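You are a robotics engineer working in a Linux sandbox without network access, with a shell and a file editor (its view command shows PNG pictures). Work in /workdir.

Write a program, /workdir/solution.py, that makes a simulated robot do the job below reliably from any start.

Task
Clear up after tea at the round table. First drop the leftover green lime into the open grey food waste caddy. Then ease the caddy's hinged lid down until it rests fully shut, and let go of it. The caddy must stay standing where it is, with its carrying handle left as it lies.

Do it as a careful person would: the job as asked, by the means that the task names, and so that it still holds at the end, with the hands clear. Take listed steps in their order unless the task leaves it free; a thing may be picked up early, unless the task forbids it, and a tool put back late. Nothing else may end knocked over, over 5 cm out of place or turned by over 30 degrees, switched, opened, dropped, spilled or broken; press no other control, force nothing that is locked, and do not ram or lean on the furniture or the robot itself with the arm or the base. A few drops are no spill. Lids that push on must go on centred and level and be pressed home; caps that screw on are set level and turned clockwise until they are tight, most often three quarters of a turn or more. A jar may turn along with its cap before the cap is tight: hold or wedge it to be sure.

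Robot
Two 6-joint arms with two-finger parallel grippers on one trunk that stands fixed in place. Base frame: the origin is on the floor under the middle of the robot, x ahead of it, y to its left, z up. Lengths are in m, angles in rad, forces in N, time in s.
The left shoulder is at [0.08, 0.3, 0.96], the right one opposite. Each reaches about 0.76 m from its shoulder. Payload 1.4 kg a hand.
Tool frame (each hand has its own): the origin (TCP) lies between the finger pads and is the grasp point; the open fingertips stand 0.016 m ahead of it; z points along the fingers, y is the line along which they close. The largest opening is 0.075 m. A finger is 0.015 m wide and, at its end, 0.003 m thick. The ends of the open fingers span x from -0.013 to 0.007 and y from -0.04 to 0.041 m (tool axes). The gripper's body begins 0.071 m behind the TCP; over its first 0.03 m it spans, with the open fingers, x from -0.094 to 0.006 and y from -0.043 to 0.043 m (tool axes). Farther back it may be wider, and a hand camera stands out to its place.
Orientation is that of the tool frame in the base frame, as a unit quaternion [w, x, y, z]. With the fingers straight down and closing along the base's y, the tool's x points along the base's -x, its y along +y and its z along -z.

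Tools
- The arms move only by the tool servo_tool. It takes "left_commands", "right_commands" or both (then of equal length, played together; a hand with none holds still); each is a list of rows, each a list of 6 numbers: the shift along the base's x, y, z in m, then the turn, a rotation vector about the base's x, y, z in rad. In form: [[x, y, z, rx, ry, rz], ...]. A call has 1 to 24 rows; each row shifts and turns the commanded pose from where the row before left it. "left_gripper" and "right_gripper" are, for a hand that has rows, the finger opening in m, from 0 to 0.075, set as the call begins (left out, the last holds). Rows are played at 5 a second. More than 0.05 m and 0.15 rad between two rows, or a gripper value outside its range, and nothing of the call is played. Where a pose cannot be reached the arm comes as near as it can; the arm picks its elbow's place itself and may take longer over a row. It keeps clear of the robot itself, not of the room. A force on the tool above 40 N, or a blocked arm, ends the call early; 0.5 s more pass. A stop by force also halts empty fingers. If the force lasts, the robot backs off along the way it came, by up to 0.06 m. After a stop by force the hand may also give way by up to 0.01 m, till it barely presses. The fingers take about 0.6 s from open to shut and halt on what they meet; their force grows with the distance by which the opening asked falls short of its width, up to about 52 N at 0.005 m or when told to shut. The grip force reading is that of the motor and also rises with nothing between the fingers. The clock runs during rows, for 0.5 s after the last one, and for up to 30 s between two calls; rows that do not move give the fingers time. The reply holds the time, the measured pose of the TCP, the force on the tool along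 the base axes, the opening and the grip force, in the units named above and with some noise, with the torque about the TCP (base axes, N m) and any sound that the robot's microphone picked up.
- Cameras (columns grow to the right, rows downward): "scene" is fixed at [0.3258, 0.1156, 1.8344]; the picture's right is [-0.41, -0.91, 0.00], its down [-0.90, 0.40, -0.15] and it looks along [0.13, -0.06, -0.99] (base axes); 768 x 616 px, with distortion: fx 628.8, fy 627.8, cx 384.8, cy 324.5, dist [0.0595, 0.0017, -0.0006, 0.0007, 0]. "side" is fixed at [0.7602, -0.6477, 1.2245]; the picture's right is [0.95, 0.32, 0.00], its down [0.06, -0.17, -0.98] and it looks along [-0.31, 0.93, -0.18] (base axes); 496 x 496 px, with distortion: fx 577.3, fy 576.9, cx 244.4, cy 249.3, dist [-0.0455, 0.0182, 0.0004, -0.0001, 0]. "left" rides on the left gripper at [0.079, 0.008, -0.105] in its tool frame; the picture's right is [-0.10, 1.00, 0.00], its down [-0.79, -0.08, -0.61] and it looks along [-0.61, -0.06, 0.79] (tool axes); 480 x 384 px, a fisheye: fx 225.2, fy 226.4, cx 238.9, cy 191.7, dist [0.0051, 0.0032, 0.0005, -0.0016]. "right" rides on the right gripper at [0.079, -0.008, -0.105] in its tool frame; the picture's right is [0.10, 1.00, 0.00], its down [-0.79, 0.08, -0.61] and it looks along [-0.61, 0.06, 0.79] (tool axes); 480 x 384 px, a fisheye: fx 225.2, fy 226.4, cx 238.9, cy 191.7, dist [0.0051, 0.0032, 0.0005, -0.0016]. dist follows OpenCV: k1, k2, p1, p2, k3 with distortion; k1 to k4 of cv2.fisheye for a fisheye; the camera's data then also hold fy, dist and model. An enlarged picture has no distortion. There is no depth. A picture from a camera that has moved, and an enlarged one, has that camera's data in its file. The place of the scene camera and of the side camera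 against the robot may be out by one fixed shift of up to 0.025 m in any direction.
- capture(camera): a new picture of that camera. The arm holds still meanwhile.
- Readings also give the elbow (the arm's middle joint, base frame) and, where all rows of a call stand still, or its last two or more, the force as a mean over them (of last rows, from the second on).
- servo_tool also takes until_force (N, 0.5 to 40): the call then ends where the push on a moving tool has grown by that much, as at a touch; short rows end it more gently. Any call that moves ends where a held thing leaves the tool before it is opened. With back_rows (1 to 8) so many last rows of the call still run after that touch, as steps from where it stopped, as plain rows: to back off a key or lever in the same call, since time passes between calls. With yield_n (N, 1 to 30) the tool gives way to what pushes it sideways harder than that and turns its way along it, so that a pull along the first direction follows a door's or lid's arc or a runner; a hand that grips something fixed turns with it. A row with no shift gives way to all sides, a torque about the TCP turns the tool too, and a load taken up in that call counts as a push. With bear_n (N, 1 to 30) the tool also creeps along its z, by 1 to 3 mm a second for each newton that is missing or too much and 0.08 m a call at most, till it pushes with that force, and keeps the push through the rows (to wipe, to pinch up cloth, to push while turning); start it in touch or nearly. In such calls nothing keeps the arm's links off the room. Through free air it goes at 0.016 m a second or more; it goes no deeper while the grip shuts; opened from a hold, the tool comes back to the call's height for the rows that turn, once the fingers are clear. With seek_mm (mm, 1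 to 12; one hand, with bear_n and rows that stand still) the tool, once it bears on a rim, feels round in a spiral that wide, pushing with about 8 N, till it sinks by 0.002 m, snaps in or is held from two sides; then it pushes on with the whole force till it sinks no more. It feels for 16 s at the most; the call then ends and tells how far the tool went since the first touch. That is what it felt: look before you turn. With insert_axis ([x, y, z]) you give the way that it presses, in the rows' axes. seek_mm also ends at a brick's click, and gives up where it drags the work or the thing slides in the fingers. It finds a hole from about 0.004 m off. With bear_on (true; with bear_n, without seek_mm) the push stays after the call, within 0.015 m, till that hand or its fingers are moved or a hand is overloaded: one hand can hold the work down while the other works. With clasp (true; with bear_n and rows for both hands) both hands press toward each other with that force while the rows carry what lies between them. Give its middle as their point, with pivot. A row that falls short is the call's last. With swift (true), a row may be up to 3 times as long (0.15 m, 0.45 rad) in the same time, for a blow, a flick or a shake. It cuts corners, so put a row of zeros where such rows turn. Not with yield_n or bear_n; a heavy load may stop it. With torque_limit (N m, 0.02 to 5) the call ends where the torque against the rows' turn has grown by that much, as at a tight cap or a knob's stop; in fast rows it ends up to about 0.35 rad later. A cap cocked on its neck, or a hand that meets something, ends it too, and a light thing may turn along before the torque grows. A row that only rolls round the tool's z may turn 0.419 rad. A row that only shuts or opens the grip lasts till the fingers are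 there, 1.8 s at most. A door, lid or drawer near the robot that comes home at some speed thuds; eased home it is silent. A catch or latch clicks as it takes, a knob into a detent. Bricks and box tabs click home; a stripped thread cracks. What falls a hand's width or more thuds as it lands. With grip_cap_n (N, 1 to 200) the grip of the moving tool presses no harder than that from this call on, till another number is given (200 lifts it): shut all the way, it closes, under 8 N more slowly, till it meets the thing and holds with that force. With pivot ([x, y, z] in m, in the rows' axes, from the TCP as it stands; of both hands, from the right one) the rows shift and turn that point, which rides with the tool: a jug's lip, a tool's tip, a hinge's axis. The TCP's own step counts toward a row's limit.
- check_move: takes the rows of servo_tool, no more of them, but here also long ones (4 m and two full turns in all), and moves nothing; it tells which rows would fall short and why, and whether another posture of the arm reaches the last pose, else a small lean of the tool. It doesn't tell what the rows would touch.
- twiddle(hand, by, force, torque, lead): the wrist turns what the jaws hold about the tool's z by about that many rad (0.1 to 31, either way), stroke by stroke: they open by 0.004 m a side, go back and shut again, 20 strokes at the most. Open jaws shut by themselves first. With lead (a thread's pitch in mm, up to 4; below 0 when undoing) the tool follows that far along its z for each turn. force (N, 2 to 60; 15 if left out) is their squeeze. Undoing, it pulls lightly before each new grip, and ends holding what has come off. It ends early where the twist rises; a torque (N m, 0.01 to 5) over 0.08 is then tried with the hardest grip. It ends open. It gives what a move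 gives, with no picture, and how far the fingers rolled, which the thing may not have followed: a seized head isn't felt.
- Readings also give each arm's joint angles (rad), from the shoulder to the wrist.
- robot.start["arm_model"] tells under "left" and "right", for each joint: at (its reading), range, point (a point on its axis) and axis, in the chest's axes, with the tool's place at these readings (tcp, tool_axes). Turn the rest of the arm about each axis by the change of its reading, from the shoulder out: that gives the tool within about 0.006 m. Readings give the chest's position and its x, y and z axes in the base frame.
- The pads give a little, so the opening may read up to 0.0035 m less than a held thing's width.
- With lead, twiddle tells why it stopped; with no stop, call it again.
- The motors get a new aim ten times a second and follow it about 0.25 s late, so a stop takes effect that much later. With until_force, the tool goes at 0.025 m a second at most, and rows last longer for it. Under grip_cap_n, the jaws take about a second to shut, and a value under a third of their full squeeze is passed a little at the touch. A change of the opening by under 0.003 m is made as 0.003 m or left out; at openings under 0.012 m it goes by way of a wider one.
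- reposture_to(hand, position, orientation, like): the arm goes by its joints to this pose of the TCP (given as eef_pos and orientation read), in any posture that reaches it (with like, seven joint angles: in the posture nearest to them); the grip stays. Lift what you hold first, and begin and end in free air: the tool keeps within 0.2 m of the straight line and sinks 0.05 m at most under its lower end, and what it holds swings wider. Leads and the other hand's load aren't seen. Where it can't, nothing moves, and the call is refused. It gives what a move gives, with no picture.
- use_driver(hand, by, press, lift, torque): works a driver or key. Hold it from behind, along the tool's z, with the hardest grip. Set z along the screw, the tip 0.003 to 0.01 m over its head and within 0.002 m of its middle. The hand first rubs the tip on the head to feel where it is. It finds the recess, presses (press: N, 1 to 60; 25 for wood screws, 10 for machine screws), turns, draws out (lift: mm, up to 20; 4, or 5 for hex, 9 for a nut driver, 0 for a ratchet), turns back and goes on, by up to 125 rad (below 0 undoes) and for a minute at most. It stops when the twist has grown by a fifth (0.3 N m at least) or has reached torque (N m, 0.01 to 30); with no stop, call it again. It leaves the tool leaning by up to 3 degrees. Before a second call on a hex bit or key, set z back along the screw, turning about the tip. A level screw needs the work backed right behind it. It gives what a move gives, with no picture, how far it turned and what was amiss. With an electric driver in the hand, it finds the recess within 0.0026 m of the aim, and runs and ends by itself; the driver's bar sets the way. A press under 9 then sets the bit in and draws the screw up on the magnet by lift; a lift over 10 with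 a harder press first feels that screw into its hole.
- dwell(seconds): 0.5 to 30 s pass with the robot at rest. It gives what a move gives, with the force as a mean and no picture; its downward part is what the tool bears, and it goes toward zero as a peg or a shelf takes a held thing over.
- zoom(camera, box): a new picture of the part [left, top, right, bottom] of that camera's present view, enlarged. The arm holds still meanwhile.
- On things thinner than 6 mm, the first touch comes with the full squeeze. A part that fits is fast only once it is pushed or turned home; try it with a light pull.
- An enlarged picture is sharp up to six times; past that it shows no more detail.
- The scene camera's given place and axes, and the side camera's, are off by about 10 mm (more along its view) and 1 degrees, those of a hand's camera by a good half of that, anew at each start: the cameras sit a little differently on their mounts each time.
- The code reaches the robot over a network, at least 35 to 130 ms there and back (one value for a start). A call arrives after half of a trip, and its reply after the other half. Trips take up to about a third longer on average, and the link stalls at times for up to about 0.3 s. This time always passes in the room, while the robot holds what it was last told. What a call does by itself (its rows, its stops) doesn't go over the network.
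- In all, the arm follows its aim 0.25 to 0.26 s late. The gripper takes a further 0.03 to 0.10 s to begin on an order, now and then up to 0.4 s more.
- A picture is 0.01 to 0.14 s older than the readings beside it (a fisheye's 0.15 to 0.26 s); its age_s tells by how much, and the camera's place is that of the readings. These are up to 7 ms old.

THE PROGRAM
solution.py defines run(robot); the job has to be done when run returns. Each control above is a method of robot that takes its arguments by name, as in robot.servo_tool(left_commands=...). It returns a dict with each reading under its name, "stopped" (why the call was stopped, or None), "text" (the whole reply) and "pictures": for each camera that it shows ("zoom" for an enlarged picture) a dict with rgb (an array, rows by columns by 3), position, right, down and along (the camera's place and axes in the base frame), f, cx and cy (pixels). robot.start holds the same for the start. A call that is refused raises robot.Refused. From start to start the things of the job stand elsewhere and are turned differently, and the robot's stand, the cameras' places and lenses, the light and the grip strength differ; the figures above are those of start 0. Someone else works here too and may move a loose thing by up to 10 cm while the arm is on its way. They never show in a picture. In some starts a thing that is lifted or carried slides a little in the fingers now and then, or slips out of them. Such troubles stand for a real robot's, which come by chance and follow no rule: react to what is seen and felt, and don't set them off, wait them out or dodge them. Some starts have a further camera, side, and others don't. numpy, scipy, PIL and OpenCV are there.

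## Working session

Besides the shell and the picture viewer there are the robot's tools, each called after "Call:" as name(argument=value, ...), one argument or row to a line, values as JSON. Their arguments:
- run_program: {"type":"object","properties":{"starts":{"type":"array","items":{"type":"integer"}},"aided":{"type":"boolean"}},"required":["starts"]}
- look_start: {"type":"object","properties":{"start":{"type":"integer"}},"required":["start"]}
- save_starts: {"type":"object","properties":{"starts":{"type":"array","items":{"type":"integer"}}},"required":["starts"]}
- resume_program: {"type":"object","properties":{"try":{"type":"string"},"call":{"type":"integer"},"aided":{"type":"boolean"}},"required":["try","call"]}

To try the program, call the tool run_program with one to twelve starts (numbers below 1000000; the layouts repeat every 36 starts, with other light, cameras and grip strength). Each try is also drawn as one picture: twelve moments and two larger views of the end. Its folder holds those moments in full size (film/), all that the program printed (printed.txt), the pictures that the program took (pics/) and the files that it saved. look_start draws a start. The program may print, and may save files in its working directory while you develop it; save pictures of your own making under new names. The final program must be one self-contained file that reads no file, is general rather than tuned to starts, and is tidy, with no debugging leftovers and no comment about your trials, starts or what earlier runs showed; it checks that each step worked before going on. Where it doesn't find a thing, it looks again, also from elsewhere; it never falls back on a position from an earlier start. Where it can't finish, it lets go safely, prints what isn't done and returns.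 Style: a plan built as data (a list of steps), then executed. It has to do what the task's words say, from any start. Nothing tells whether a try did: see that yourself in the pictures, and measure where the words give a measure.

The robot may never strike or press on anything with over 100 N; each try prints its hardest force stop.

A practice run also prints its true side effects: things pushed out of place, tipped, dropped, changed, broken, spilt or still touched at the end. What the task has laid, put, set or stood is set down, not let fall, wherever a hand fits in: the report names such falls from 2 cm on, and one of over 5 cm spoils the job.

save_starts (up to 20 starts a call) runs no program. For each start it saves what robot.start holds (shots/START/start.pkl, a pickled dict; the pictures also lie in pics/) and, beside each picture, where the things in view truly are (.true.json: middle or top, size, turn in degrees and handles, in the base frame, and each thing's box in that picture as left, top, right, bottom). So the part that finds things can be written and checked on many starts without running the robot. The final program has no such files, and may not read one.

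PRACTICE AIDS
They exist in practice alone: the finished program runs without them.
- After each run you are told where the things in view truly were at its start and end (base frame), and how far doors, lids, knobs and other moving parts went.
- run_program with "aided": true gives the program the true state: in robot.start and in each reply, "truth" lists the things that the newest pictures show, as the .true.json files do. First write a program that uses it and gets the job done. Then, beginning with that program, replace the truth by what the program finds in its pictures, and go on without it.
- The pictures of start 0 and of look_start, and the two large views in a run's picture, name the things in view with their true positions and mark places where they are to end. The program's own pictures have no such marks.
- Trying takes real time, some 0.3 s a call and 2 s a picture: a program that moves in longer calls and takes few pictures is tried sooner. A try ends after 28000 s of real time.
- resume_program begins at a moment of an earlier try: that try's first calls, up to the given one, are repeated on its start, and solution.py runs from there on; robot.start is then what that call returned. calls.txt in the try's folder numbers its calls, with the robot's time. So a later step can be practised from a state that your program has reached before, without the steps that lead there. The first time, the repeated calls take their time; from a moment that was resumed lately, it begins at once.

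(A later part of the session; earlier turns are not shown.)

```bash
cd /workdir; cat src/30_vision.py
```

```text
# ---------------------------------------------------------------- seeing

# The estimate's vector: the caddy's x, y and turn, the table's height, the lid's angle, the lime's
# middle, each camera's shift and tilt on its mount, and each arm's true minus read joint angles.
CADDY, TABLE, LID, LIME = np.arange(3), 3, 4, np.arange(5, 8)
MOUNT = {name: 8 + 6 * i + np.arange(6) for i, name in enumerate(["scene", *HANDS])}
SLACK = {hand: 26 + 6 * i + np.arange(6) for i, hand in enumerate(HANDS)}
SIZE = 38
GOOD_MATCH = 0.55

# The caddy's body and lid as [inset, height] profiles swept round the rim.
BODY_PROFILE = [(WALL_FOOT + 0.004, 0.0), (WALL_FOOT, 0.004), (WALL_TOP, RIM_Z - RIM_DEPTH),
                (0.0, RIM_Z - RIM_DEPTH), (0.0, RIM_Z - 0.002), (0.002, RIM_Z),
                (RIM_WIDTH, RIM_Z), (RIM_WIDTH + 0.004, RIM_Z - 0.04)]
LID_PROFILE = [(0.004, HINGE[2]), (0.0, HINGE[2] + 0.003), (0.0005, HINGE[2] + 0.008),
               (0.005, HINGE[2] + LID_THICK)]
# A finger's cross-sections in the tool's frame: z, the two x, and the two y counted from its pad.
FINGER_PROFILE = np.array([
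    [-0.064, -0.0915, 0.007, 0.005, 0.0242], [-0.0533, -0.0914, 0.007, 0.0043, 0.0242],
    [-0.0482, -0.071, 0.007, 0.0039, 0.0225], [-0.0368, -0.051, 0.007, 0.0029, 0.0178],
    [-0.0134, -0.0292, 0.007, 0.0012, 0.0078], [0.0006, -0.017, 0.007, 0.0004, 0.0051],
    [0.0146, -0.004, 0.007, 0.0002, 0.0028]])
FINGER_RINGS = FINGER_PROFILE[:, [[2, 4, 0], [1, 4, 0], [1, 3, 0], [2, 3, 0]]]
# The boxes, as two corners in the tool's frame, of the gripper's body and of its motor.
HAND_BOXES = np.array([[[-0.094, -0.045, -0.1], [0.006, 0.045, -0.064]], [[-0.07, -0.028, -0.19], [-0.02, 0.028, -0.1]]])


def spread(start, end, spacing):
    count = max(1, int(round(np.linalg.norm(end - start) / spacing)))
    return start + (np.arange(count)[:, None] + 0.5) / count * (end - start)


class Shell:
    """Points on the edges of a stack of rings, each with the normals of the faces that meet there."""

    def __init__(self, rings, spacing, crease=None):
        onward = np.roll(rings, -1, 1)
        faces = unit(np.cross(onward[:-1] - rings[:-1], rings[1:] - rings[:-1]))
        below = np.concatenate([np.broadcast_to(-UP, faces[:1].shape), faces])
        above = np.concatenate([faces, np.broadcast_to(UP, faces[:1].shape)])
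        last = len(rings) - (crease is not None)
        edges = [(rings[k, j], onward[k, j], below[k, j], above[k, j], k == crease)
                 for k in range(last) for j in range(rings.shape[1])]
        edges += [(rings[k, j], rings[k + 1, j], faces[k, j - 1], faces[k, j], False)
                  for k in range(last - 1) for j in range(rings.shape[1])
                  if np.linalg.norm(rings[k, j] - rings[k + 1, j]) > spacing * 2 / 3]
        rows = [np.concatenate([point, unit(end - start), one, other, [sharp]])
                for start, end, one, other, sharp in edges for point in spread(start, end, spacing)]
        self.points, self.along, self.one, self.other, sharp = np.split(np.array(rows), [3, 6, 9, 12], 1)
        self.sharp = sharp[:, 0] > 0

    def outline(self, eye):
        sight = eye - self.points
        one, other = (sight * self.one).sum(1) > 0, (sight * self.other).sum(1) > 0
        shown = (one != other) | (self.sharp & one)
        return self.points[shown], self.along[shown]


BODY_SHELL = Shell(np.array([rim_ring(*level) for level in BODY_PROFILE]), 0.009, crease=6)
LID_SHELL = Shell(np.array([rim_ring(*level) for level in LID_PROFILE]), 0.009)
FINGER_SHELL = Shell(FINGER_RINGS, 0.003)


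def to_world(x, points):
    return points @ about(2, x[2]).T + [x[0], x[1], x[TABLE]]


def to_caddy(x, points):
    return (points - [x[0], x[1], x[TABLE]]) @ about(2, x[2])


def caddy_shift(x, y):
    """How far apart two estimates have the caddy's rim."""
    return np.linalg.norm(to_world(x, rim_ring(0, 0)) - to_world(y, rim_ring(0, 0)), axis=1).max()


class View:
    """One picture, with the readings that belong to it."""

    def __init__(self, name, reply, mount=None):
        self.name, self.lens, self.mount = name, reply["pictures"][name], mount
        self.axes = lens_axes(self.lens)
        self.joints = {hand: read_joints(reply, hand) for hand in HANDS}
        self.opening = {hand: reply[hand + "_opening"] for hand in HANDS}
        self.rgb = cv2.GaussianBlur(np.asarray(self.lens["rgb"], np.float32), (0, 0), 0.8)
        grey = self.rgb.mean(2)
        level = cv2.GaussianBlur(grey, (0, 0), 2.5) + 20
        red, green, blue = np.moveaxis(self.rgb / (grey[..., None] + 15), 2, 0)
        slopes = np.array([[cv2.Sobel(layer, cv2.CV_32F, dx, 1 - dx, scale=0.125) * gain
                            for layer, gain in [(grey, 1 / level), (red - green, 1.0), (green - blue, 0.5)]]
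                           for dx in (1, 0)])
        self.tensor = np.dstack([(slopes[i] * slopes[j]).sum(0) for i, j in [(0, 0), (0, 1), (1, 1)]])
        self.edge_maps = {}

    def pose(self, x):
        """The camera's place and axes (right, down, along) under the estimate x."""
        error = x[MOUNT[self.name]]
        if self.name not in HANDS:
            return self.lens["position"] + self.axes @ error[:3], self.axes @ turn(error[3:])
        place, axes = self.tool(x, self.name)
        return place + axes @ (self.mount[0] + error[:3]), axes @ self.mount[1] @ turn(error[3:])

    def bulge(self, radius):
        """How much the lens stretches a picture radius (an angle, for a fisheye)."""
        k = np.asarray(self.lens.get("dist", np.zeros(5)))
        k = k if self.lens.get("model") == "fisheye" else k[[0, 1, 4]]
        return 1 + sum(c * radius ** (2 * i + 2) for i, c in enumerate(k))

    def project(self, x, points):
        eye, axes = self.pose(x)
        seen = (points - eye) @ axes
        off_axis = np.maximum(np.linalg.norm(seen[..., :2], axis=-1), 1e-9)
        angle = np.arctan2(off_axis, seen[..., 2])
        radius = np.minimum(angle, 1.6) if self.lens.get("model") == "fisheye" else np.tan(np.minimum(angle, 1.0))
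        flat = seen[..., :2] * (radius * self.bulge(radius) / off_axis)[..., None]
        return flat * [self.lens["f"], self.lens.get("fy", self.lens["f"])] + self.middle()

    def rays(self, x, pixels):
        flat = (pixels - self.middle()) / [self.lens["f"], self.lens.get("fy", self.lens["f"])]
        radius = bent = np.linalg.norm(flat, axis=-1, keepdims=True)
        for _ in range(4):
            radius = bent / self.bulge(radius)
        angle = radius if self.lens.get("model") == "fisheye" else np.arctan(radius)
        return np.concatenate([unit(flat) * np.sin(angle), np.cos(angle)], -1) @ self.pose(x)[1].T

    def middle(self):
        return np.array([self.lens["cx"], self.lens["cy"]])

    def contains(self, pixels):
        height, width = self.rgb.shape[:2]
        inside = ((pixels > 3) & (pixels < [width - 4, height - 4])).all(-1)
        if self.lens.get("model") == "fisheye":
            inside &= np.linalg.norm(pixels - self.middle(), axis=-1) < width / 2 - 10
        return inside

    def tool(self, x, hand):
        return forward(hand, self.joints[hand] + x[SLACK[hand]])

    def behind_robot(self, x, points, fingers_of=None):
        """Which points the arms hide, leaving out the fingers of one hand."""
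        eye, hidden = self.pose(x)[0], np.zeros(len(points), bool)
        for hand in HANDS:
            if hand == self.name:
                place, axes = self.tool(x, hand)
                mask = np.zeros(self.rgb.shape[:2], np.uint8)
                for part in hand_parts(self.opening[hand]):
                    cv2.fillConvexPoly(mask, cv2.convexHull(np.int32(self.project(x, place + part @ axes.T))), 1)
                hidden |= self.sample(cv2.dilate(mask, np.ones((9, 9))), self.project(x, points)[None])[0] > 0
            else:
                balls = arm_balls(hand, self.joints[hand] + x[SLACK[hand]], self.opening[hand])
                centres, radii = [part[FINGERS * (hand == fingers_of):] for part in balls]
                sight = unit(points - eye)
                depth = np.clip(sight @ (centres - eye).T, 0, np.linalg.norm(points - eye, axis=1)[:, None])
                hidden |= (np.linalg.norm(eye + depth[..., None] * sight[:, None] - centres, axis=2) < radii + 0.008).any(1)
        return hidden

    def sample(self, image, pixels):
        pixels = pixels.astype(np.float32)
        return cv2.remap(image, pixels[..., 0], pixels[..., 1], cv2.INTER_LINEAR)

    def edge_map(self, blur):
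        """Edge strength from 0 to 1 for each of eight directions across the edge."""
        if blur not in self.edge_maps:
            angles = np.arange(8) * np.pi / 8
            maps = edge_strength(self.tensor[None], np.column_stack([np.cos(angles), np.sin(angles)])[:, None, None])
            self.edge_maps[blur] = np.array([cv2.GaussianBlur(np.float32(m / (m + 0.04)), (0, 0), blur) for m in maps])
        return self.edge_maps[blur]


def hand_parts(opening):
    """Points that span the parts of a hand that its own camera sees: two fingers, body and motor."""
    finger = FINGER_RINGS.reshape(-1, 3) + [0, opening / 2, 0]
    boxes = [np.stack(np.meshgrid(*np.linspace(*box, 3).T), -1).reshape(-1, 3) for box in HAND_BOXES]
    return [finger, finger * [1, -1, 1], *boxes]


def inside_hand(points, opening):
    """Which points, in the tool's frame, lie inside a finger or the gripper's body."""
    x, y, z = points[..., 0], np.abs(points[..., 1]) - opening / 2, points[..., 2]
    x_low, x_high, y_low, y_high = [np.interp(z, FINGER_PROFILE[:, 0], side, 0, 0) for side in FINGER_PROFILE.T[1:]]
    in_finger = np.min([x - x_low, x_high - x, y - y_low, y_high - y], 0) > 0.0005
    return in_finger | ((points > HAND_BOXES[0, 0]) & (points < HAND_BOXES[0, 1])).all(-1)


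def sight_lines(points, eye, step):
    """For each point, places on the way from it to the eye."""
    return points[:, None] + unit(eye - points)[:, None] * np.arange(1, 44)[:, None] * step


def lens_axes(lens):
    return Rotation.from_matrix(np.column_stack([lens["right"], lens["down"], lens["along"]])).as_matrix()


def edge_strength(tensor, normals):
    """How much more the picture changes across an edge with these normals than along it."""
    nx, ny = normals[..., 0], normals[..., 1]
    across = tensor[..., 0] * nx * nx + 2 * tensor[..., 1] * nx * ny + tensor[..., 2] * ny * ny
    lengthways = tensor[..., 0] + tensor[..., 2] - across
    return np.maximum(np.sqrt(np.abs(across)) - np.sqrt(np.abs(lengthways)), 0)


def caddy_outline(view, x):
    """The caddy's edges in view: a function from an estimate to their points, and their directions."""
    eye = to_caddy(x, view.pose(x)[0])
    body, body_along = BODY_SHELL.outline(eye)
    lid, lid_along = LID_SHELL.outline(swing(eye, -x[LID]))
    points = np.vstack([body, swing(lid, x[LID])])
    along = np.vstack([body_along, lid_along @ about(0, x[LID])])
    on_lid = np.arange(len(points)) >= len(body)
    sight = sight_lines(points, eye, 0.0065)
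    shown = ((body_distance(sight).min(1) > -0.002) & ((lid_distance(sight, x[LID]).min(1) > 0) | on_lid)
             & ~view.behind_robot(x, to_world(x, points)) & view.contains(view.project(x, to_world(x, points))))
    body, lid = body[shown[~on_lid]], lid[shown[on_lid]]
    return (lambda y: to_world(y, np.vstack([body, swing(lid, y[LID])]))), along[shown] @ about(2, x[2]).T


class FingerOutline:
    """As caddy_outline, for the fingers of one hand."""

    def __init__(self, hand):
        self.hand = hand

    def __call__(self, view, x):
        (place, axes), opening = view.tool(x, self.hand), view.opening[self.hand]
        eye, shift, edges = (view.pose(x)[0] - place) @ axes, np.array([0, opening / 2, 0]), []
        for mirror in ([1, 1, 1], [1, -1, 1]):
            points, along = FINGER_SHELL.outline(eye * mirror - shift)
            edges.append([(points + shift) * mirror, along * mirror])
        points, along = np.concatenate(edges, 1)
        world = place + points @ axes.T
        end_on = np.abs((unit(eye - points) * along).sum(1)) > 0.9
        shown = (~inside_hand(sight_lines(points, eye, 0.004), opening).any(1) & ~end_on
                 & (points[:, 2] > FINGER_PROFILE[1, 0]) & view.contains(view.project(x, world)))
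        if view.name != self.hand:
            sight = to_caddy(x, sight_lines(world, view.pose(x)[0], 0.0065))
            shown &= ((np.minimum(body_distance(sight, hollow=True), lid_distance(sight, x[LID])).min(1) > 0)
                      & ~view.behind_robot(x, world, fingers_of=self.hand))

        def placed(y):
            tool_place, tool_axes = view.tool(y, self.hand)
            return tool_place + points[shown] @ tool_axes.T
        return placed, along[shown] @ axes.T


def free_for(view, outline):
    """The parts of the estimate on which an outline's place in a picture depends."""
    if outline is caddy_outline:
        return np.concatenate([CADDY, [TABLE, LID], MOUNT[view.name], SLACK.get(view.name, CADDY[:0])])
    return MOUNT[view.name] if view.name == outline.hand else np.append(MOUNT[view.name], SLACK[outline.hand])


def linearise(view, x, outline, free):
    """An outline's pixels, its normals, and how the pixels move with the free parts of the estimate."""
    placed, along = outline(view, x)
    pixels = view.project(x, placed(x))
    normals = unit(view.project(x, placed(x) + 1e-4 * along) - pixels)[:, ::-1] * [1, -1]
    nudged = x + 1e-5 * np.eye(SIZE)[free]
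    slopes = np.stack([view.project(y, placed(y)) - pixels for y in nudged], -1) / 1e-5
    return pixels, normals, slopes


def nearest_edges(view, pixels, normals, reach):
    """The offset along each normal to the likeliest edge within reach, and its weight."""
    steps = np.arange(-reach - 1, reach + 1.01, 0.5)
    line = pixels[:, None] + normals[:, None] * steps[:, None]
    strength = edge_strength(view.sample(view.tensor, line), normals[:, None])
    before, here, after = strength[:, :-2], strength[:, 1:-1], strength[:, 2:]
    appeal = ((here >= before) & (here > after)) * here / (here + 0.03) * np.exp(-(steps[1:-1] / reach) ** 2)
    best = np.arange(len(pixels)), appeal.argmax(1)
    bend = np.minimum(before[best] - 2 * here[best] + after[best], -1e-9)
    offsets = steps[1:-1][best[1]] + np.clip(0.25 * (before[best] - after[best]) / bend, -0.5, 0.5)
    return offsets, (appeal[best] > 0) * here[best] ** 2 / (here[best] ** 2 + 0.025 ** 2)


def snap(view, start, prior, stiffness, outline, free, reaches):
    """Pull an outline onto the picture's edges: the estimate, what the edges tell, and the match."""
    x, told, match = start.copy(), 0 * stiffness, 0.0
    for reach in reaches:
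        if len(outline(view, x)[1]) < 25:
            return x, 0 * stiffness, 0.0
        pixels, normals, slopes = linearise(view, x, outline, free)
        offsets, weights = nearest_edges(view, pixels, normals, reach)
        rows, step = np.einsum("ni,nik->nk", normals, slopes), np.zeros(len(free))
        for _ in range(4):
            misses = offsets - rows @ step
            trust = weights / (1 + (misses / (0.4 * reach)) ** 2) ** 2 / 2.0 ** 2
            told = rows.T @ (rows * trust[:, None])
            step = np.linalg.solve(told + stiffness, rows.T @ (trust * offsets) + stiffness @ (prior - x)[free])
        x[free] += step
        match = np.mean(weights * np.exp(-0.5 * misses ** 2))
    return x, told, match


def likely_starts(view, x, doubt, outline, free, count):
    """Estimates, drawn within the doubt, that lay the outline best on the picture's edges."""
    if len(outline(view, x)[1]) < 25:
        return []
    pixels, normals, slopes = linearise(view, x, outline, free)
    direction = np.round(np.arctan2(normals[:, 1], normals[:, 0]) / (np.pi / 8)).astype(int) % 8
    root, random = np.linalg.cholesky(doubt), np.random.default_rng(0)
    slopes = (slopes @ root).reshape(-1, len(free))
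    blur_of_draw = np.sqrt((slopes ** 2).sum(1).mean())
    draws = random.normal(size=(4000, len(free))) * 1.2
    groups = np.arange(len(draws))
    for blur in (4.0, 2.5, 1.5, 1.0):
        moved = np.round(pixels + (draws @ slopes.T).reshape(len(draws), -1, 2)).astype(int)
        moved = np.clip(moved, 0, np.array(view.rgb.shape[1::-1]) - 1)
        scores = view.edge_map(blur)[direction, moved[..., 1], moved[..., 0]].mean(1)
        order = np.argsort(-scores + 0.001 * (draws ** 2).sum(1))
        best = order[np.sort(np.unique(groups[order], return_index=True)[1])][:4 * count]
        kept, groups = draws[best], np.repeat(np.arange(len(best)), 100)
        draws = kept[groups] + random.normal(size=(len(groups), len(free))) * min(0.7, 0.7 * blur / blur_of_draw)
    return [x + np.eye(SIZE)[free].T @ root @ draw for draw in kept[:count]]


class Estimate:
    """The vector x and its covariance, refined picture by picture."""

    def __init__(self):
        self.x, sigma = np.zeros(SIZE), np.zeros(SIZE)
        self.x[0], self.x[TABLE], self.x[LID] = 0.55, TABLE_Z, LID_OPEN
        sigma[CADDY], sigma[TABLE], sigma[LID], sigma[LIME] = 1.0, 0.003, 0.8 * DEG, 1.0
        for name, index in MOUNT.items():
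            sigma[index[:3]] = 0.0045 if name in HANDS else [0.013, 0.013, 0.022]
            sigma[index[3:]] = (0.45 if name in HANDS else 0.7) * DEG
        for index in SLACK.values():
            sigma[index] = np.array([0.9, 0.9, 1.1, 1.7, 1.7, 2.3]) * DEG
        self.cov = np.diag(sigma ** 2)

    def loosen(self, index, sigma):
        self.cov[index, index] += np.square(sigma)

    def arm_moved(self, hand, change):
        """A joint's reading is off by another amount in each posture."""
        anew = np.array([0.2, 0.2, 0.2, 0.3, 0.3, 0.3]) * DEG * min(1, 10 * np.abs(change).max())
        self.loosen(SLACK[hand], np.hypot(anew, 0.014 * change))

    def assume(self, index, value, sigma):
        self.x[index] = value
        self.cov[index, :] = self.cov[:, index] = 0
        self.loosen(index, sigma)

    def doubt(self, view, outline):
        free = free_for(view, outline)
        return self.cov[np.ix_(free, free)]

    def best_fit(self, view, outline, start=None, shares=(1.0, 0.3, 0.1)):
        """The best match of an outline, searched within these shares of the doubt, without changing the estimate."""
        free, doubt = free_for(view, outline), self.doubt(view, outline)
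        stiffness = np.linalg.inv(doubt)

        def merit(fit):
            change = (fit[0] - self.x)[free]
            return fit[2] - 0.003 * change @ stiffness @ change
        best = self.x if start is None else start
        for share in shares:
            starts = [best] + likely_starts(view, best, share * doubt, outline, free, 5)
            best = max((snap(view, x, self.x, stiffness, outline, free, (4, 3, 2)) for x in starts), key=merit)[0]
        return snap(view, best, self.x, stiffness, outline, free, (3, 2, 2))

    def absorb(self, view, outline, least, start=None):
        """Take in what a picture shows of an outline, if it matches at least that well. From a start, it isn't searched."""
        free, doubt = free_for(view, outline), self.doubt(view, outline)
        x, told, match = self.best_fit(view, outline) if start is None else self.best_fit(view, outline, start, ())
        if match >= least:
            gain = self.cov[:, free] @ np.linalg.inv(doubt)
            self.x = self.x + gain @ (x - self.x)[free]
            cov = self.cov - gain @ (doubt - np.linalg.inv(np.linalg.inv(doubt) + told)) @ gain.T
            self.cov = (cov + cov.T) / 2
        return match >= least

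    def observe(self, predict, value, sigma):
        """Take in a measurement, given how it follows from the vector."""
        expected = predict(self.x)
        slopes = np.array([predict(y) - expected for y in self.x + 1e-6 * np.eye(SIZE)]).T / 1e-6
        gain = self.cov @ slopes.T @ np.linalg.inv(slopes @ self.cov @ slopes.T + np.diag(np.square(sigma)))
        self.x = self.x + gain @ (value - expected)
        cov = self.cov - gain @ slopes @ self.cov
        self.cov = (cov + cov.T) / 2

    def knows_caddy(self):
        return bool(self.cov[2, 2] < 0.5)

    def spot_caddy(self, view, lids=None, anywhere=True):
        """Search a picture from above for the caddy, with its lid as it was or at one of these angles."""
        known, poses = self.knows_caddy(), rim_candidates(view, self.x) if anywhere else []
        poses = [pose for pose in poses if not known or np.cos(pose[2] - self.x[2]) > 0.5]
        trial, fits = copy.deepcopy(self), []
        for lid in lids or [self.x[LID]]:
            for pose in poses + [self.x[CADDY]] * known:
                trial.assume([*CADDY, LID], [*pose, lid], [0.007, 0.007, 0.05, 1.5 * DEG])
                x, _, match = trial.best_fit(view, caddy_outline, shares=[1.0])
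                fits.append((x, match, len(caddy_outline(view, x)[1])))
        best, _, edges = max(fits, key=lambda fit: (fit[1] - 0.35) * fit[2])
        trial = copy.deepcopy(self)
        if abs(best[LID] - self.x[LID]) > 5 * DEG:
            trial.assume(LID, best[LID], 2 * DEG)
        if known and caddy_shift(self.x, best) < 0.01:
            trial.loosen(CADDY, [0.002, 0.002, 0.01])
            trial.x[2] += 2 * np.pi * np.round((best[2] - trial.x[2]) / (2 * np.pi))
        else:
            trial.assume(CADDY, best[CADDY], [0.1, 0.1, 0.5])
        fewest, least = (70, 0.48) if known else (140, 0.53)
        found = edges >= fewest and trial.absorb(view, caddy_outline, least, best)
        if found:
            self.x, self.cov = trial.x, trial.cov
        return found

    def check_caddy(self, view, least=0.42):
        """Take in the caddy's outline from a hand's picture. A weak match is first searched more widely."""
        self.loosen(CADDY, [0.001, 0.001, 0.004])
        if self.absorb(view, caddy_outline, GOOD_MATCH):
            return True
        wide = copy.deepcopy(self)
        wide.loosen(SLACK[view.name], 1.2 * DEG)
        if wide.absorb(view, caddy_outline, GOOD_MATCH + 0.05):
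            self.x, self.cov = wide.x, wide.cov
            return True
        return least < GOOD_MATCH and self.absorb(view, caddy_outline, least)

    def check_fingers(self, view, hand):
        """Take in where the overhead camera shows a hand's fingers, if enough of them is in sight."""
        outline, wide = FingerOutline(hand), copy.deepcopy(self)
        wide.loosen(SLACK[hand], 1.0 * DEG)
        best, _, match = wide.best_fit(view, outline)
        if match < 0.7 or len(outline(view, best)[1]) < 45:
            return False
        self.loosen(SLACK[hand], 0.3 * (best - self.x)[SLACK[hand]])
        return self.absorb(view, outline, 0.65, best)

    def spot_lime(self, view, unmoved=False):
        """Search a picture for a green ball of the lime's size at the table's height.

        Where the lime is known not to have moved since it was last seen, it corrects the hand's place.
        """
        eye = view.pose(self.x)[0]
        for pixel, radius, filled in sorted(green_balls(view, self.x), key=lambda ball: -ball[2]):
            ray = view.rays(self.x, pixel)
            far = (self.x[TABLE] + LIME_Z - eye[2]) / min(ray[2], -0.01)
            place = eye + far * ray
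            inside = beyond_rim(to_caddy(self.x, place)) < -0.02
            whole = filled > 0.55 and 0.78 < radius * far / LIME_RADIUS < 1.25
            if (whole or inside and 0.4 < radius * far / LIME_RADIUS < 1.25) and 0.2 < place[0] < 1 and abs(place[1]) < 0.5:
                error, apart = radius * (0.05 if filled > 0.78 else 0.2), np.linalg.norm(place - self.x[LIME])
                if unmoved and apart < 0.08:
                    self.loosen(LIME, 0.002)
                    self.loosen(SLACK[view.name], 0.4 * apart)
                else:
                    self.assume(LIME, place, 0.1)
                self.observe(lambda y: np.array([*view.project(y, y[LIME]), y[LIME[2]] - y[TABLE],
                                                 LIME_RADIUS / np.linalg.norm(y[LIME] - view.pose(y)[0])]),
                             [*pixel, LIME_Z, radius], [error * view.lens["f"]] * 2 + [0.002, 1.2 * error])
                return True
        return False


def hand_mount(reply, hand):
    """Where a hand's camera is said to sit, in its tool's frame."""
    place, axes = forward(hand, read_joints(reply, hand))
    lens = reply["pictures"][hand]
    return (lens["position"] - place) @ axes, axes.T @ lens_axes(lens)


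class TopView:
    """The edges that an overhead picture shows, laid on a level grid at some height."""

    CELL, BORDER = 0.003, 60

    def __init__(self, view, x, height):
        self.grid = np.stack(np.meshgrid(np.arange(0.1, 1.0, self.CELL), np.arange(-0.55, 0.55, self.CELL),
                                         [height], indexing="ij"), -1)[:, :, 0]
        pixels = view.project(x, self.grid)
        steps = unit(np.array([np.gradient(pixels, axis=i) for i in (0, 1)]))
        self.rgb, tensor, self.maps = view.sample(view.rgb, pixels), view.sample(view.tensor, pixels), []
        for angle in np.arange(12) * np.pi / 12:
            strength = edge_strength(tensor, unit(np.cos(angle) * steps[0] + np.sin(angle) * steps[1]))
            self.maps.append(np.pad(cv2.GaussianBlur(np.float32(strength / (strength + 0.04)), (0, 0), 1.3),
                                    self.BORDER))

    def score(self, rings):
        """How well closed lines of points match, with their origin at each place of the grid."""
        edges = [(point, end - start) for ring in rings for start, end in zip(ring, np.roll(ring, -1, 0))
                 for point in spread(start, end, 0.014)]
        total = np.zeros(self.grid.shape[:2], np.float32)
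        for point, along in edges:
            i, j = self.BORDER + np.round(point[:2] / self.CELL).astype(int)
            across = int(round(np.arctan2(along[1], along[0]) / (np.pi / 12) + 6)) % 12
            total += self.maps[across][i:i + total.shape[0], j:j + total.shape[1]]
        return total / len(edges)


def rim_candidates(view, x, count=4):
    """Poses of the caddy, both ways round, at which an overhead picture shows something like its rim."""
    top, yaws, found = TopView(view, x, x[TABLE] + RIM_Z), np.arange(0, np.pi, 5 * DEG), []
    scores = np.array([top.score([rim_ring(inset, 0) @ about(2, -yaw) for inset in (0.0, RIM_WIDTH)]) for yaw in yaws])
    for _ in range(count):
        k, i, j = np.unravel_index(scores.argmax(), scores.shape)
        scores[(k + np.arange(-4, 5)) % len(yaws), max(i - 6, 0):i + 7, max(j - 6, 0):j + 7] = 0
        found += [[*top.grid[i, j, :2], yaws[k] + flip] for flip in (0, -np.pi)]
    return found


def find_cups(view, x):
    """The places of the pale round rims that an overhead picture shows at a teacup's height."""
    top, found = TopView(view, x, x[TABLE] + CUP_HEIGHT), []
    scores = top.score([about(2, np.arange(24) * np.pi / 12)[:, :, 0] * CUP_RADIUS])
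    red, green, _ = np.moveaxis(cv2.blur(top.rgb, (15, 15)), 2, 0)
    scores *= (green > 0.7 * red) & (green > 80)
    for _ in range(4):
        i, j = np.unravel_index(scores.argmax(), scores.shape)
        if scores[i, j] > 0.43 and beyond_rim(to_caddy(x, top.grid[i, j])) > 0.02:
            found.append(top.grid[i, j, :2])
        scores[max(i - 20, 0):i + 21, max(j - 20, 0):j + 21] = 0
    return found


def green_balls(view, x):
    """Round lime-green patches: each one's pixel, its angular radius, and how much of a disc it fills."""
    red, green, blue = np.moveaxis(view.rgb, 2, 0)
    purity = (2 * green - red - blue) / (green + 8)
    lit = (2 * green - red - blue > 30) & (green > 0.93 * red) & (blue < 0.66 * green)
    mask = np.uint8(binary_fill_holes(lit | (purity > 0.55)))
    mask = cv2.morphologyEx(mask, cv2.MORPH_OPEN, cv2.getStructuringElement(cv2.MORPH_ELLIPSE, (5, 5)))
    found = []
    for contour in cv2.findContours(mask, cv2.RETR_EXTERNAL, cv2.CHAIN_APPROX_NONE)[0]:
        patch = cv2.drawContours(np.zeros_like(mask), [contour], 0, 1, -1) > 0
        if patch.sum() < 60 or np.median(purity[patch]) < 0.7:
            continue
        rays = view.rays(x, contour[:, 0].astype(float))
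        sight = unit(rays.mean(0))
        across = np.linalg.svd(sight[None])[2][1:]
        flat = np.float32(1000 * rays @ across.T)
        middle, outer = cv2.minEnclosingCircle(flat)
        filled = min(cv2.contourArea(cv2.convexHull(flat)), 1.25 * cv2.contourArea(flat)) / (np.pi * outer ** 2)
        pixel = view.project(x, view.pose(x)[0] + sight + np.array(middle) @ across / 1000)
        found.append((pixel, outer / 1000 * max(filled, 0.85) ** 0.5, filled))
    return [ball for ball in found if ball[2] > 0.35]
```

```bash
cd /workdir; cat src/40_plan.py
```

```text
# ---------------------------------------------------------------- planning

AMPLE_ROOM, AMPLE_GAP, LEAST_LEEWAY = 0.25, 0.035, 0.15
UNSEEN_RADIUS, UNSEEN_HEIGHT = 0.3, 0.39
STAND_OFF = 0.085
PINCH_JAWS, PINCH_DEPTH, PINCH_PULL = 0.064, -0.018, 0.11
LID_JAWS, LID_DEPTH, LID_LOW = 0.034, 0.011, 14 * DEG
ANY_TURN = np.array([[80, 195], [-75, 75], [-110, 110]]) * DEG


def wrist_axes(hand, place, turns):
    """Tool axes from a pitch, a swivel and a roll, counted from the arm's way out to the place."""
    out = place - shoulder_axis(hand)
    return (about(2, np.arctan2(out[..., 1], out[..., 0])) @ about(1, turns[..., 0])
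            @ about(0, turns[..., 1]) @ about(2, turns[..., 2]))


def grasp_pose(hand, x, grasp, back=0.0, pull=0.0):
    """The tool round the lime, drawn back from it, or pulled toward its shoulder. grasp: three turns and a depth."""
    axes, depth = wrist_axes(hand, x[LIME], grasp), grasp[..., 3]
    place = x[LIME] + (0.004 + 0.3 * depth)[..., None] * axes[..., 0] + (depth - back)[..., None] * axes[..., 2]
    return place + np.multiply.outer(pull, unit((shoulder_axis(hand) - x[LIME]) * (1 - UP))), axes


def drop_pose(hand, x, drop):
    """The tool over the caddy's mouth. drop: three turns and a place in the caddy's frame."""
    place = to_world(x, drop[..., 3:])
    return place, wrist_axes(hand, place, drop)


def lid_pose(x, hold, angle, back=0.0):
    """The jaws round the edge of the lid at this angle, or drawn back from it.

    hold: which side of the lid, how far round its front corner, which way up the hand is, and the
    hand's swivel, tilt and roll against the lid, first with the lid open and then with it low.
    """
    side, corner = np.sign(hold[..., 0]), np.maximum(hold[..., 1], 0) * np.pi / 2
    reach = RIM_CORNER - LID_DEPTH
    point = np.stack([side * (RIM_HALF[0] - RIM_CORNER + reach * np.cos(corner)),
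                      RIM_CORNER - RIM_HALF[1] - reach * np.sin(corner) - 0.04 * np.minimum(hold[..., 1], 0),
                      np.full(side.shape, HINGE[2] + LID_THICK / 2)], -1)
    share = np.clip((LID_OPEN - np.asarray(angle)) / (LID_OPEN - LID_LOW), 0, 1)[..., None]
    swivel, tilt, roll = np.moveaxis(hold[..., 3:6] + share * (hold[..., 6:9] - hold[..., 3:6]), -1, 0)
    axes = (about(2, x[2]) @ about(0, -angle) @ about(2, np.arctan2(np.sin(corner), -side * np.cos(corner)) + swivel)
            @ about(1, np.pi / 2 + tilt) @ about(2, np.sign(hold[..., 2]) * np.pi / 2 + roll))
    return to_world(x, swing(point, angle)) - np.asarray(back)[..., None] * axes[..., 2], axes


def lid_arc(hand, x, hold, q, angles):
    """As lid_pose, going on from these joint angles at the first lid angle.

    A finger that slides under the lid drags the caddy along, so it keeps its place unless that is too far in or out.
    """
    place, (places, axes) = forward(hand, q)[0], lid_pose(x, hold, angles)
    lid_axes = about(2, x[2]) @ about(0, -angles)
    off = (place - places[0]) @ lid_axes[0] * (1 - UP)
    outward = beyond_rim(swing(to_caddy(x, place), -angles[0])) + LID_DEPTH
    share = 1 / max(1, outward / 0.012, -outward / 0.003)
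    return places[1:] + lid_axes[1:] @ (share * off), axes[1:]


def jaw_angle(hand, x, q):
    """The angle of a lid that would lie midway between the jaws."""
    local = to_caddy(x, forward(hand, q)[0]) - HINGE
    return np.arctan2(local[2], -local[1]) - 2 * DEG


def press_pose(hand, x, press, above=0.0):
    """The shut fingertips on the lid, or above it. press: three turns and a place on the lid."""
    spot = np.concatenate([press[..., 3:], np.full_like(press[..., :1], HINGE[2] + LID_THICK + 0.004)], -1)
    spot = to_world(x, swing(spot, LID_ON_CATCH))
    axes = wrist_axes(hand, spot, press)
    return spot - axes @ FINGERTIP + np.asarray(above)[..., None] * UP, axes


def lookout_pose(hand, x, lookout):
    """The tool with its camera at a place. lookout: three turns and that place in the caddy's frame."""
    eye = to_world(x, lookout[..., 3:])
    axes = wrist_axes(hand, eye, lookout)
    return eye - axes @ CAMERA, axes


def search(rate, bounds):
    """The best parameters within the bounds by rounds of random draws, after their merit.

    rate gives each draw's leeway and cost. The merit is -inf where too little leeway is left.
    """
    low, high = np.array(bounds).T
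    random = np.random.default_rng(0)
    draws = random.uniform(low, high, (600 * len(low), len(low)))
    for width in (0.12, 0.07, 0.04, 0.02, 0.0):
        leeway, cost = rate(draws)
        best = np.argsort(cost - leeway)[:15]
        near = draws[best].repeat(20, 0) + random.normal(size=(300, len(low))) * width * (high - low)
        draws = np.vstack([draws[best], np.clip(near, low, high)])
    return (leeway - cost)[best[0]] if leeway[best[0]] > LEAST_LEEWAY else -np.inf, draws[0]


class Planner:
    """Finds poses and routes for one arm that keep clear of the things as they were last seen."""

    def __init__(self, hand, start, estimate, cups, other_arm, lime_lies):
        self.hand, self.start, self.cups, self.lime_lies = hand, start, cups, lime_lies
        self.x, self.knows_caddy = estimate.x, estimate.knows_caddy()
        centres, radii = other_arm
        keep = (radii > 0.018) | (np.arange(len(radii)) % 6 == 0)
        self.other_arm = centres[keep], radii[keep] + 0.015

    def gaps(self, q, opening, lid=None, load=False):
        """For each thing, the gap between it and each of the arm's balls."""
        centres, radii = arm_balls(self.hand, q, opening, load)
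        local = to_caddy(self.x, centres)
        arm = (cdist(centres.reshape(-1, 3), self.other_arm[0]) - self.other_arm[1]).min(1).reshape(local.shape[:-1])
        things = {"table": local[..., 2], "body": body_distance(local, hollow=True), "handle": handle_distance(local),
                  "lid": lid_distance(local, np.asarray(self.x[LID] if lid is None else lid)[..., None]),
                  "arm": arm, "plate": slab_distance(centres[..., 0] - PLATE_FRONT, centres[..., 2], 0, PLATE_TOP),
                  "trunk": centres[..., 0] - 0.13 + (radii > 0.04), "room": 0.56 - np.abs(centres[..., 1])}
        for number, cup in enumerate(self.cups):
            sideways = np.linalg.norm(centres[..., :2] - cup, axis=-1) - CUP_RADIUS - 0.012
            things[number] = slab_distance(sideways, local[..., 2], 0, CUP_HEIGHT)
        if not self.knows_caddy:
            sideways = np.linalg.norm(local[..., :2], axis=-1) - UNSEEN_RADIUS
            things["unseen"] = slab_distance(sideways, local[..., 2], 0, UNSEEN_HEIGHT)
        if self.lime_lies:
            things["lime"] = np.linalg.norm(centres - self.x[LIME], axis=-1) - LIME_RADIUS
        return {name: distance - radii for name, distance in things.items()}

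    def clearance(self, q, opening, lid=None, load=False, close=None):
        """The least gap. close names the things that the fingers may come nearer to, and how near."""
        gaps = self.gaps(q, opening, lid, load)
        for name, near in (close or {}).items():
            gaps[name][..., :FINGERS] = AMPLE_GAP + 6 * (gaps[name][..., :FINGERS] - near)
        return np.min([gap.min(-1) for gap in gaps.values()], 0)

    def rate(self, poses, cost, opening, **options):
        """For runs of poses: their leeway, and their cost with that of the way there.

        The leeway is 1 where joints and gaps have ample room all along, and 0 where they have none.
        """
        q, room = inverse(self.hand, *poses)
        jump = np.abs(np.diff(q, axis=1, prepend=q[:, :1])).max(2)
        room = np.minimum(np.minimum(room, 1.1 - jump).min(1) / AMPLE_ROOM, 1)
        leeway, hopeful = room - 10, np.argsort(-room, kind="stable")[:600]
        gap = self.clearance(q[hopeful], opening, **options).min(1) / AMPLE_GAP
        leeway[hopeful] = np.minimum(room[hopeful], gap)
        return leeway, cost + 0.2 * np.linalg.norm((q[:, 0] - self.start) * LEVER, axis=1)

    def grasp(self):
        def rate(draws):
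            poses = grasp_pose(self.hand, self.x, draws[:, None], np.array([STAND_OFF, 0.03, 0.0]))
            axes = poses[1][:, 0]
            cost = (0.6 * np.abs(axes[:, 2, 1]) + 0.1 * (1 + axes[:, 2, 2]) + 0.03 * np.abs(draws[:, 1:3]).sum(1)
                    - 15 * draws[:, 3])
            return self.rate(poses, cost, FULLY_OPEN, close={"table": 0.006, "lime": 0.0})
        return search(rate, [*ANY_TURN, [-0.006, 0.008]])

    def pinch(self):
        """As grasp, for a lime at the end of the arm's reach: the hand lies on its side, low over the table."""
        backs, pulls = STAND_OFF * np.array([1, 0, 0, 0, 1]), PINCH_PULL * np.array([0, 0, 0.5, 1, 1])

        def rate(draws):
            return self.rate(grasp_pose(self.hand, self.x, draws[:, None], backs, pulls), -20 * draws[:, 3],
                             2 * LIME_RADIUS, close={"table": 0.0, "lime": -0.005})
        merit, pinch = search(rate, [*np.array([[127, 130], [-20, 20], [-110, 110]]) * DEG, [-0.05, PINCH_DEPTH]])
        return merit, np.append(pinch[:3], PINCH_DEPTH)

    def fetch(self):
        """As grasp, with a merit that also counts the way from there to the caddy's mouth."""
        merit, grasp = self.grasp()
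        if np.isinf(merit):
            return merit, grasp
        laden = copy.copy(self)
        laden.start = inverse(self.hand, *grasp_pose(self.hand, self.x, grasp, STAND_OFF))[0]
        laden.lime_lies = False
        drop_merit, drop = laden.drop()
        try:
            way = laden.route(drop_pose(self.hand, self.x, drop), 2 * LIME_RADIUS, load=True)
        except Failed:
            return -np.inf, grasp
        return merit + 0.3 * drop_merit - 0.5 * self.toil(way), grasp

    def drop(self):
        def rate(draws):
            poses = drop_pose(self.hand, self.x, draws[:, None])
            cost = 1.5 * (draws[:, 5] - 0.16) + 4 * np.linalg.norm(draws[:, 3:5], axis=1) + poses[1][:, 0, 2, 1] ** 2
            return self.rate(poses, cost, FULLY_OPEN, load=True)
        return search(rate, [*ANY_TURN, [-0.04, 0.04], [-0.035, 0.025], [0.16, 0.3]])

    def hold(self):
        angles = np.append([self.x[LID]] * 2, np.array([90, 70, 50, 30, 18, 10, 10]) * DEG)
        backs = np.array([STAND_OFF, 0, 0, 0, 0, 0, 0, 0, 0.05])

        def rate(draws):
            cost = draws[:, 3:] ** 2 @ [0.15, 0.3, 0.3, 0.15, 0.8, 2.0] - 0.2 * np.minimum(draws[:, 1], 0)
            return self.rate(lid_pose(self.x, draws[:, None], angles, backs), cost, LID_JAWS,
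                             lid=angles, close={"lid": 0.004, "body": 0.002})
        turns = np.array([[-50, 50], [-30, 30], [-30, 30], [-50, 50], [-5, 30], [-15, 15]]) * DEG
        return search(rate, [[-1, 1], [-1, 1], [-1, 1], *turns])

    def press(self):
        def rate(draws):
            poses = press_pose(self.hand, self.x, draws[:, None], np.array([0.04, 0.0]))
            cost = 0.5 * (1 + poses[1][:, 0, 2, 2]) + 2 * np.abs(draws[:, 3]) + 4 * (draws[:, 4] + 0.058)
            return self.rate(poses, cost, 0.0, lid=LID_ON_CATCH, close={"lid": -0.001, "body": 0.0, "handle": 0.0})
        return search(rate, [*ANY_TURN, [-0.055, 0.055], [-0.058, -0.02]])

    def lookout(self, eye, target):
        def rate(draws):
            poses = lookout_pose(self.hand, self.x, draws[:, None])
            sight = unit(to_world(self.x, target) - to_world(self.x, draws[:, 3:]))
            off_middle = np.einsum("ni,nij->nj", sight, poses[1][:, 0]) - [-0.2, 0, 1]
            return self.rate(poses, off_middle ** 2 @ [3, 0.7, 1], FULLY_OPEN)
        return search(rate, [*ANY_TURN, *(np.array(eye)[:, None] + [[-0.04, 0.04], [-0.04, 0.04], [-0.1, 0.1]])])

    def lid_on_finger(self, q, opening):
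        """The angle at which the lid rests on the lower finger."""
        angles = jaw_angle(self.hand, self.x, q) - np.linspace(0, 10, 41) * DEG
        free = self.gaps(np.tile(q, (len(angles), 1)), opening, angles)["lid"].min(1) > 0
        return max(angles[np.cumprod(free).sum() - 1] if free[0] else angles[10], LID_ON_CATCH)

    def toil(self, path):
        """How long a way is, and how high it leads."""
        length = np.linalg.norm(np.diff(path, axis=0) * LEVER, axis=1).sum()
        return length + 2 * (forward(self.hand, path)[0][:, 2].max() - self.x[TABLE] - RIM_Z)

    def route(self, pose, opening, load=False):
        """Joint angles on the way to a pose, with a wide berth except where its two ends have none."""
        goal = inverse(self.hand, *pose)[0]
        ends, random = np.array([self.start, goal]), np.random.default_rng(0)
        at_ends = self.clearance(ends, opening, load=load)

        def advance(start, end):
            """The last clear joint angles on the straight way, and whether those are its end."""
            q = np.linspace(start, end, 2 + int(np.linalg.norm((end - start) * LEVER) / 0.01))
            berth = np.minimum((at_ends + 0.1 * cdist(q * LEVER, ends * LEVER)).min(1), AMPLE_GAP) - 0.004
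            clear = np.cumprod(self.clearance(q, opening, load=load) >= berth).sum()
            return q[max(clear - 1, 0)], clear == len(q)

        def grow(tree, aim):
            """Lengthen the tree's nearest branch toward the aim."""
            branch = tree[np.argmin(cdist([branch[-1] * LEVER for branch in tree], [aim * LEVER]))]
            q, arrived = advance(branch[-1], aim)
            tree.append(branch + [q if arrived else 0.2 * branch[-1] + 0.8 * q])
            return arrived

        def shortened(path):
            for _ in range(120):
                at = np.sort(random.uniform(0, len(path) - 1, 2))
                (i, j), (a, b) = at.astype(int), [path[int(t)] + t % 1 * (path[int(t) + 1] - path[int(t)]) for t in at]
                if i < j and advance(a, b)[1]:
                    path = path[:i + 1] + [a, b] + path[j + 1:]

        if advance(*ends)[1]:
            return ends
        trees, found = [[[self.start]], [[goal]]], []
        for attempt in range(3000):
            side = attempt % 2
            aim = ends[side] + random.uniform() * (ends[1 - side] - ends[side]) + random.normal(size=6) * 0.55
            grow(trees[side], np.clip(aim, EASY_LOW, EASY_HIGH))
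            if grow(trees[1 - side], trees[side][-1][-1]):
                found.append(shortened(trees[0][-1] + trees[1][-1][-2::-1]))
                trees = [[[self.start]], [[goal]]]
                if len(found) == 4 or attempt > 600:
                    break
        if not found:
            raise Failed(f"the {self.hand} arm has no clear way")
        return min(found, key=self.toil)
```

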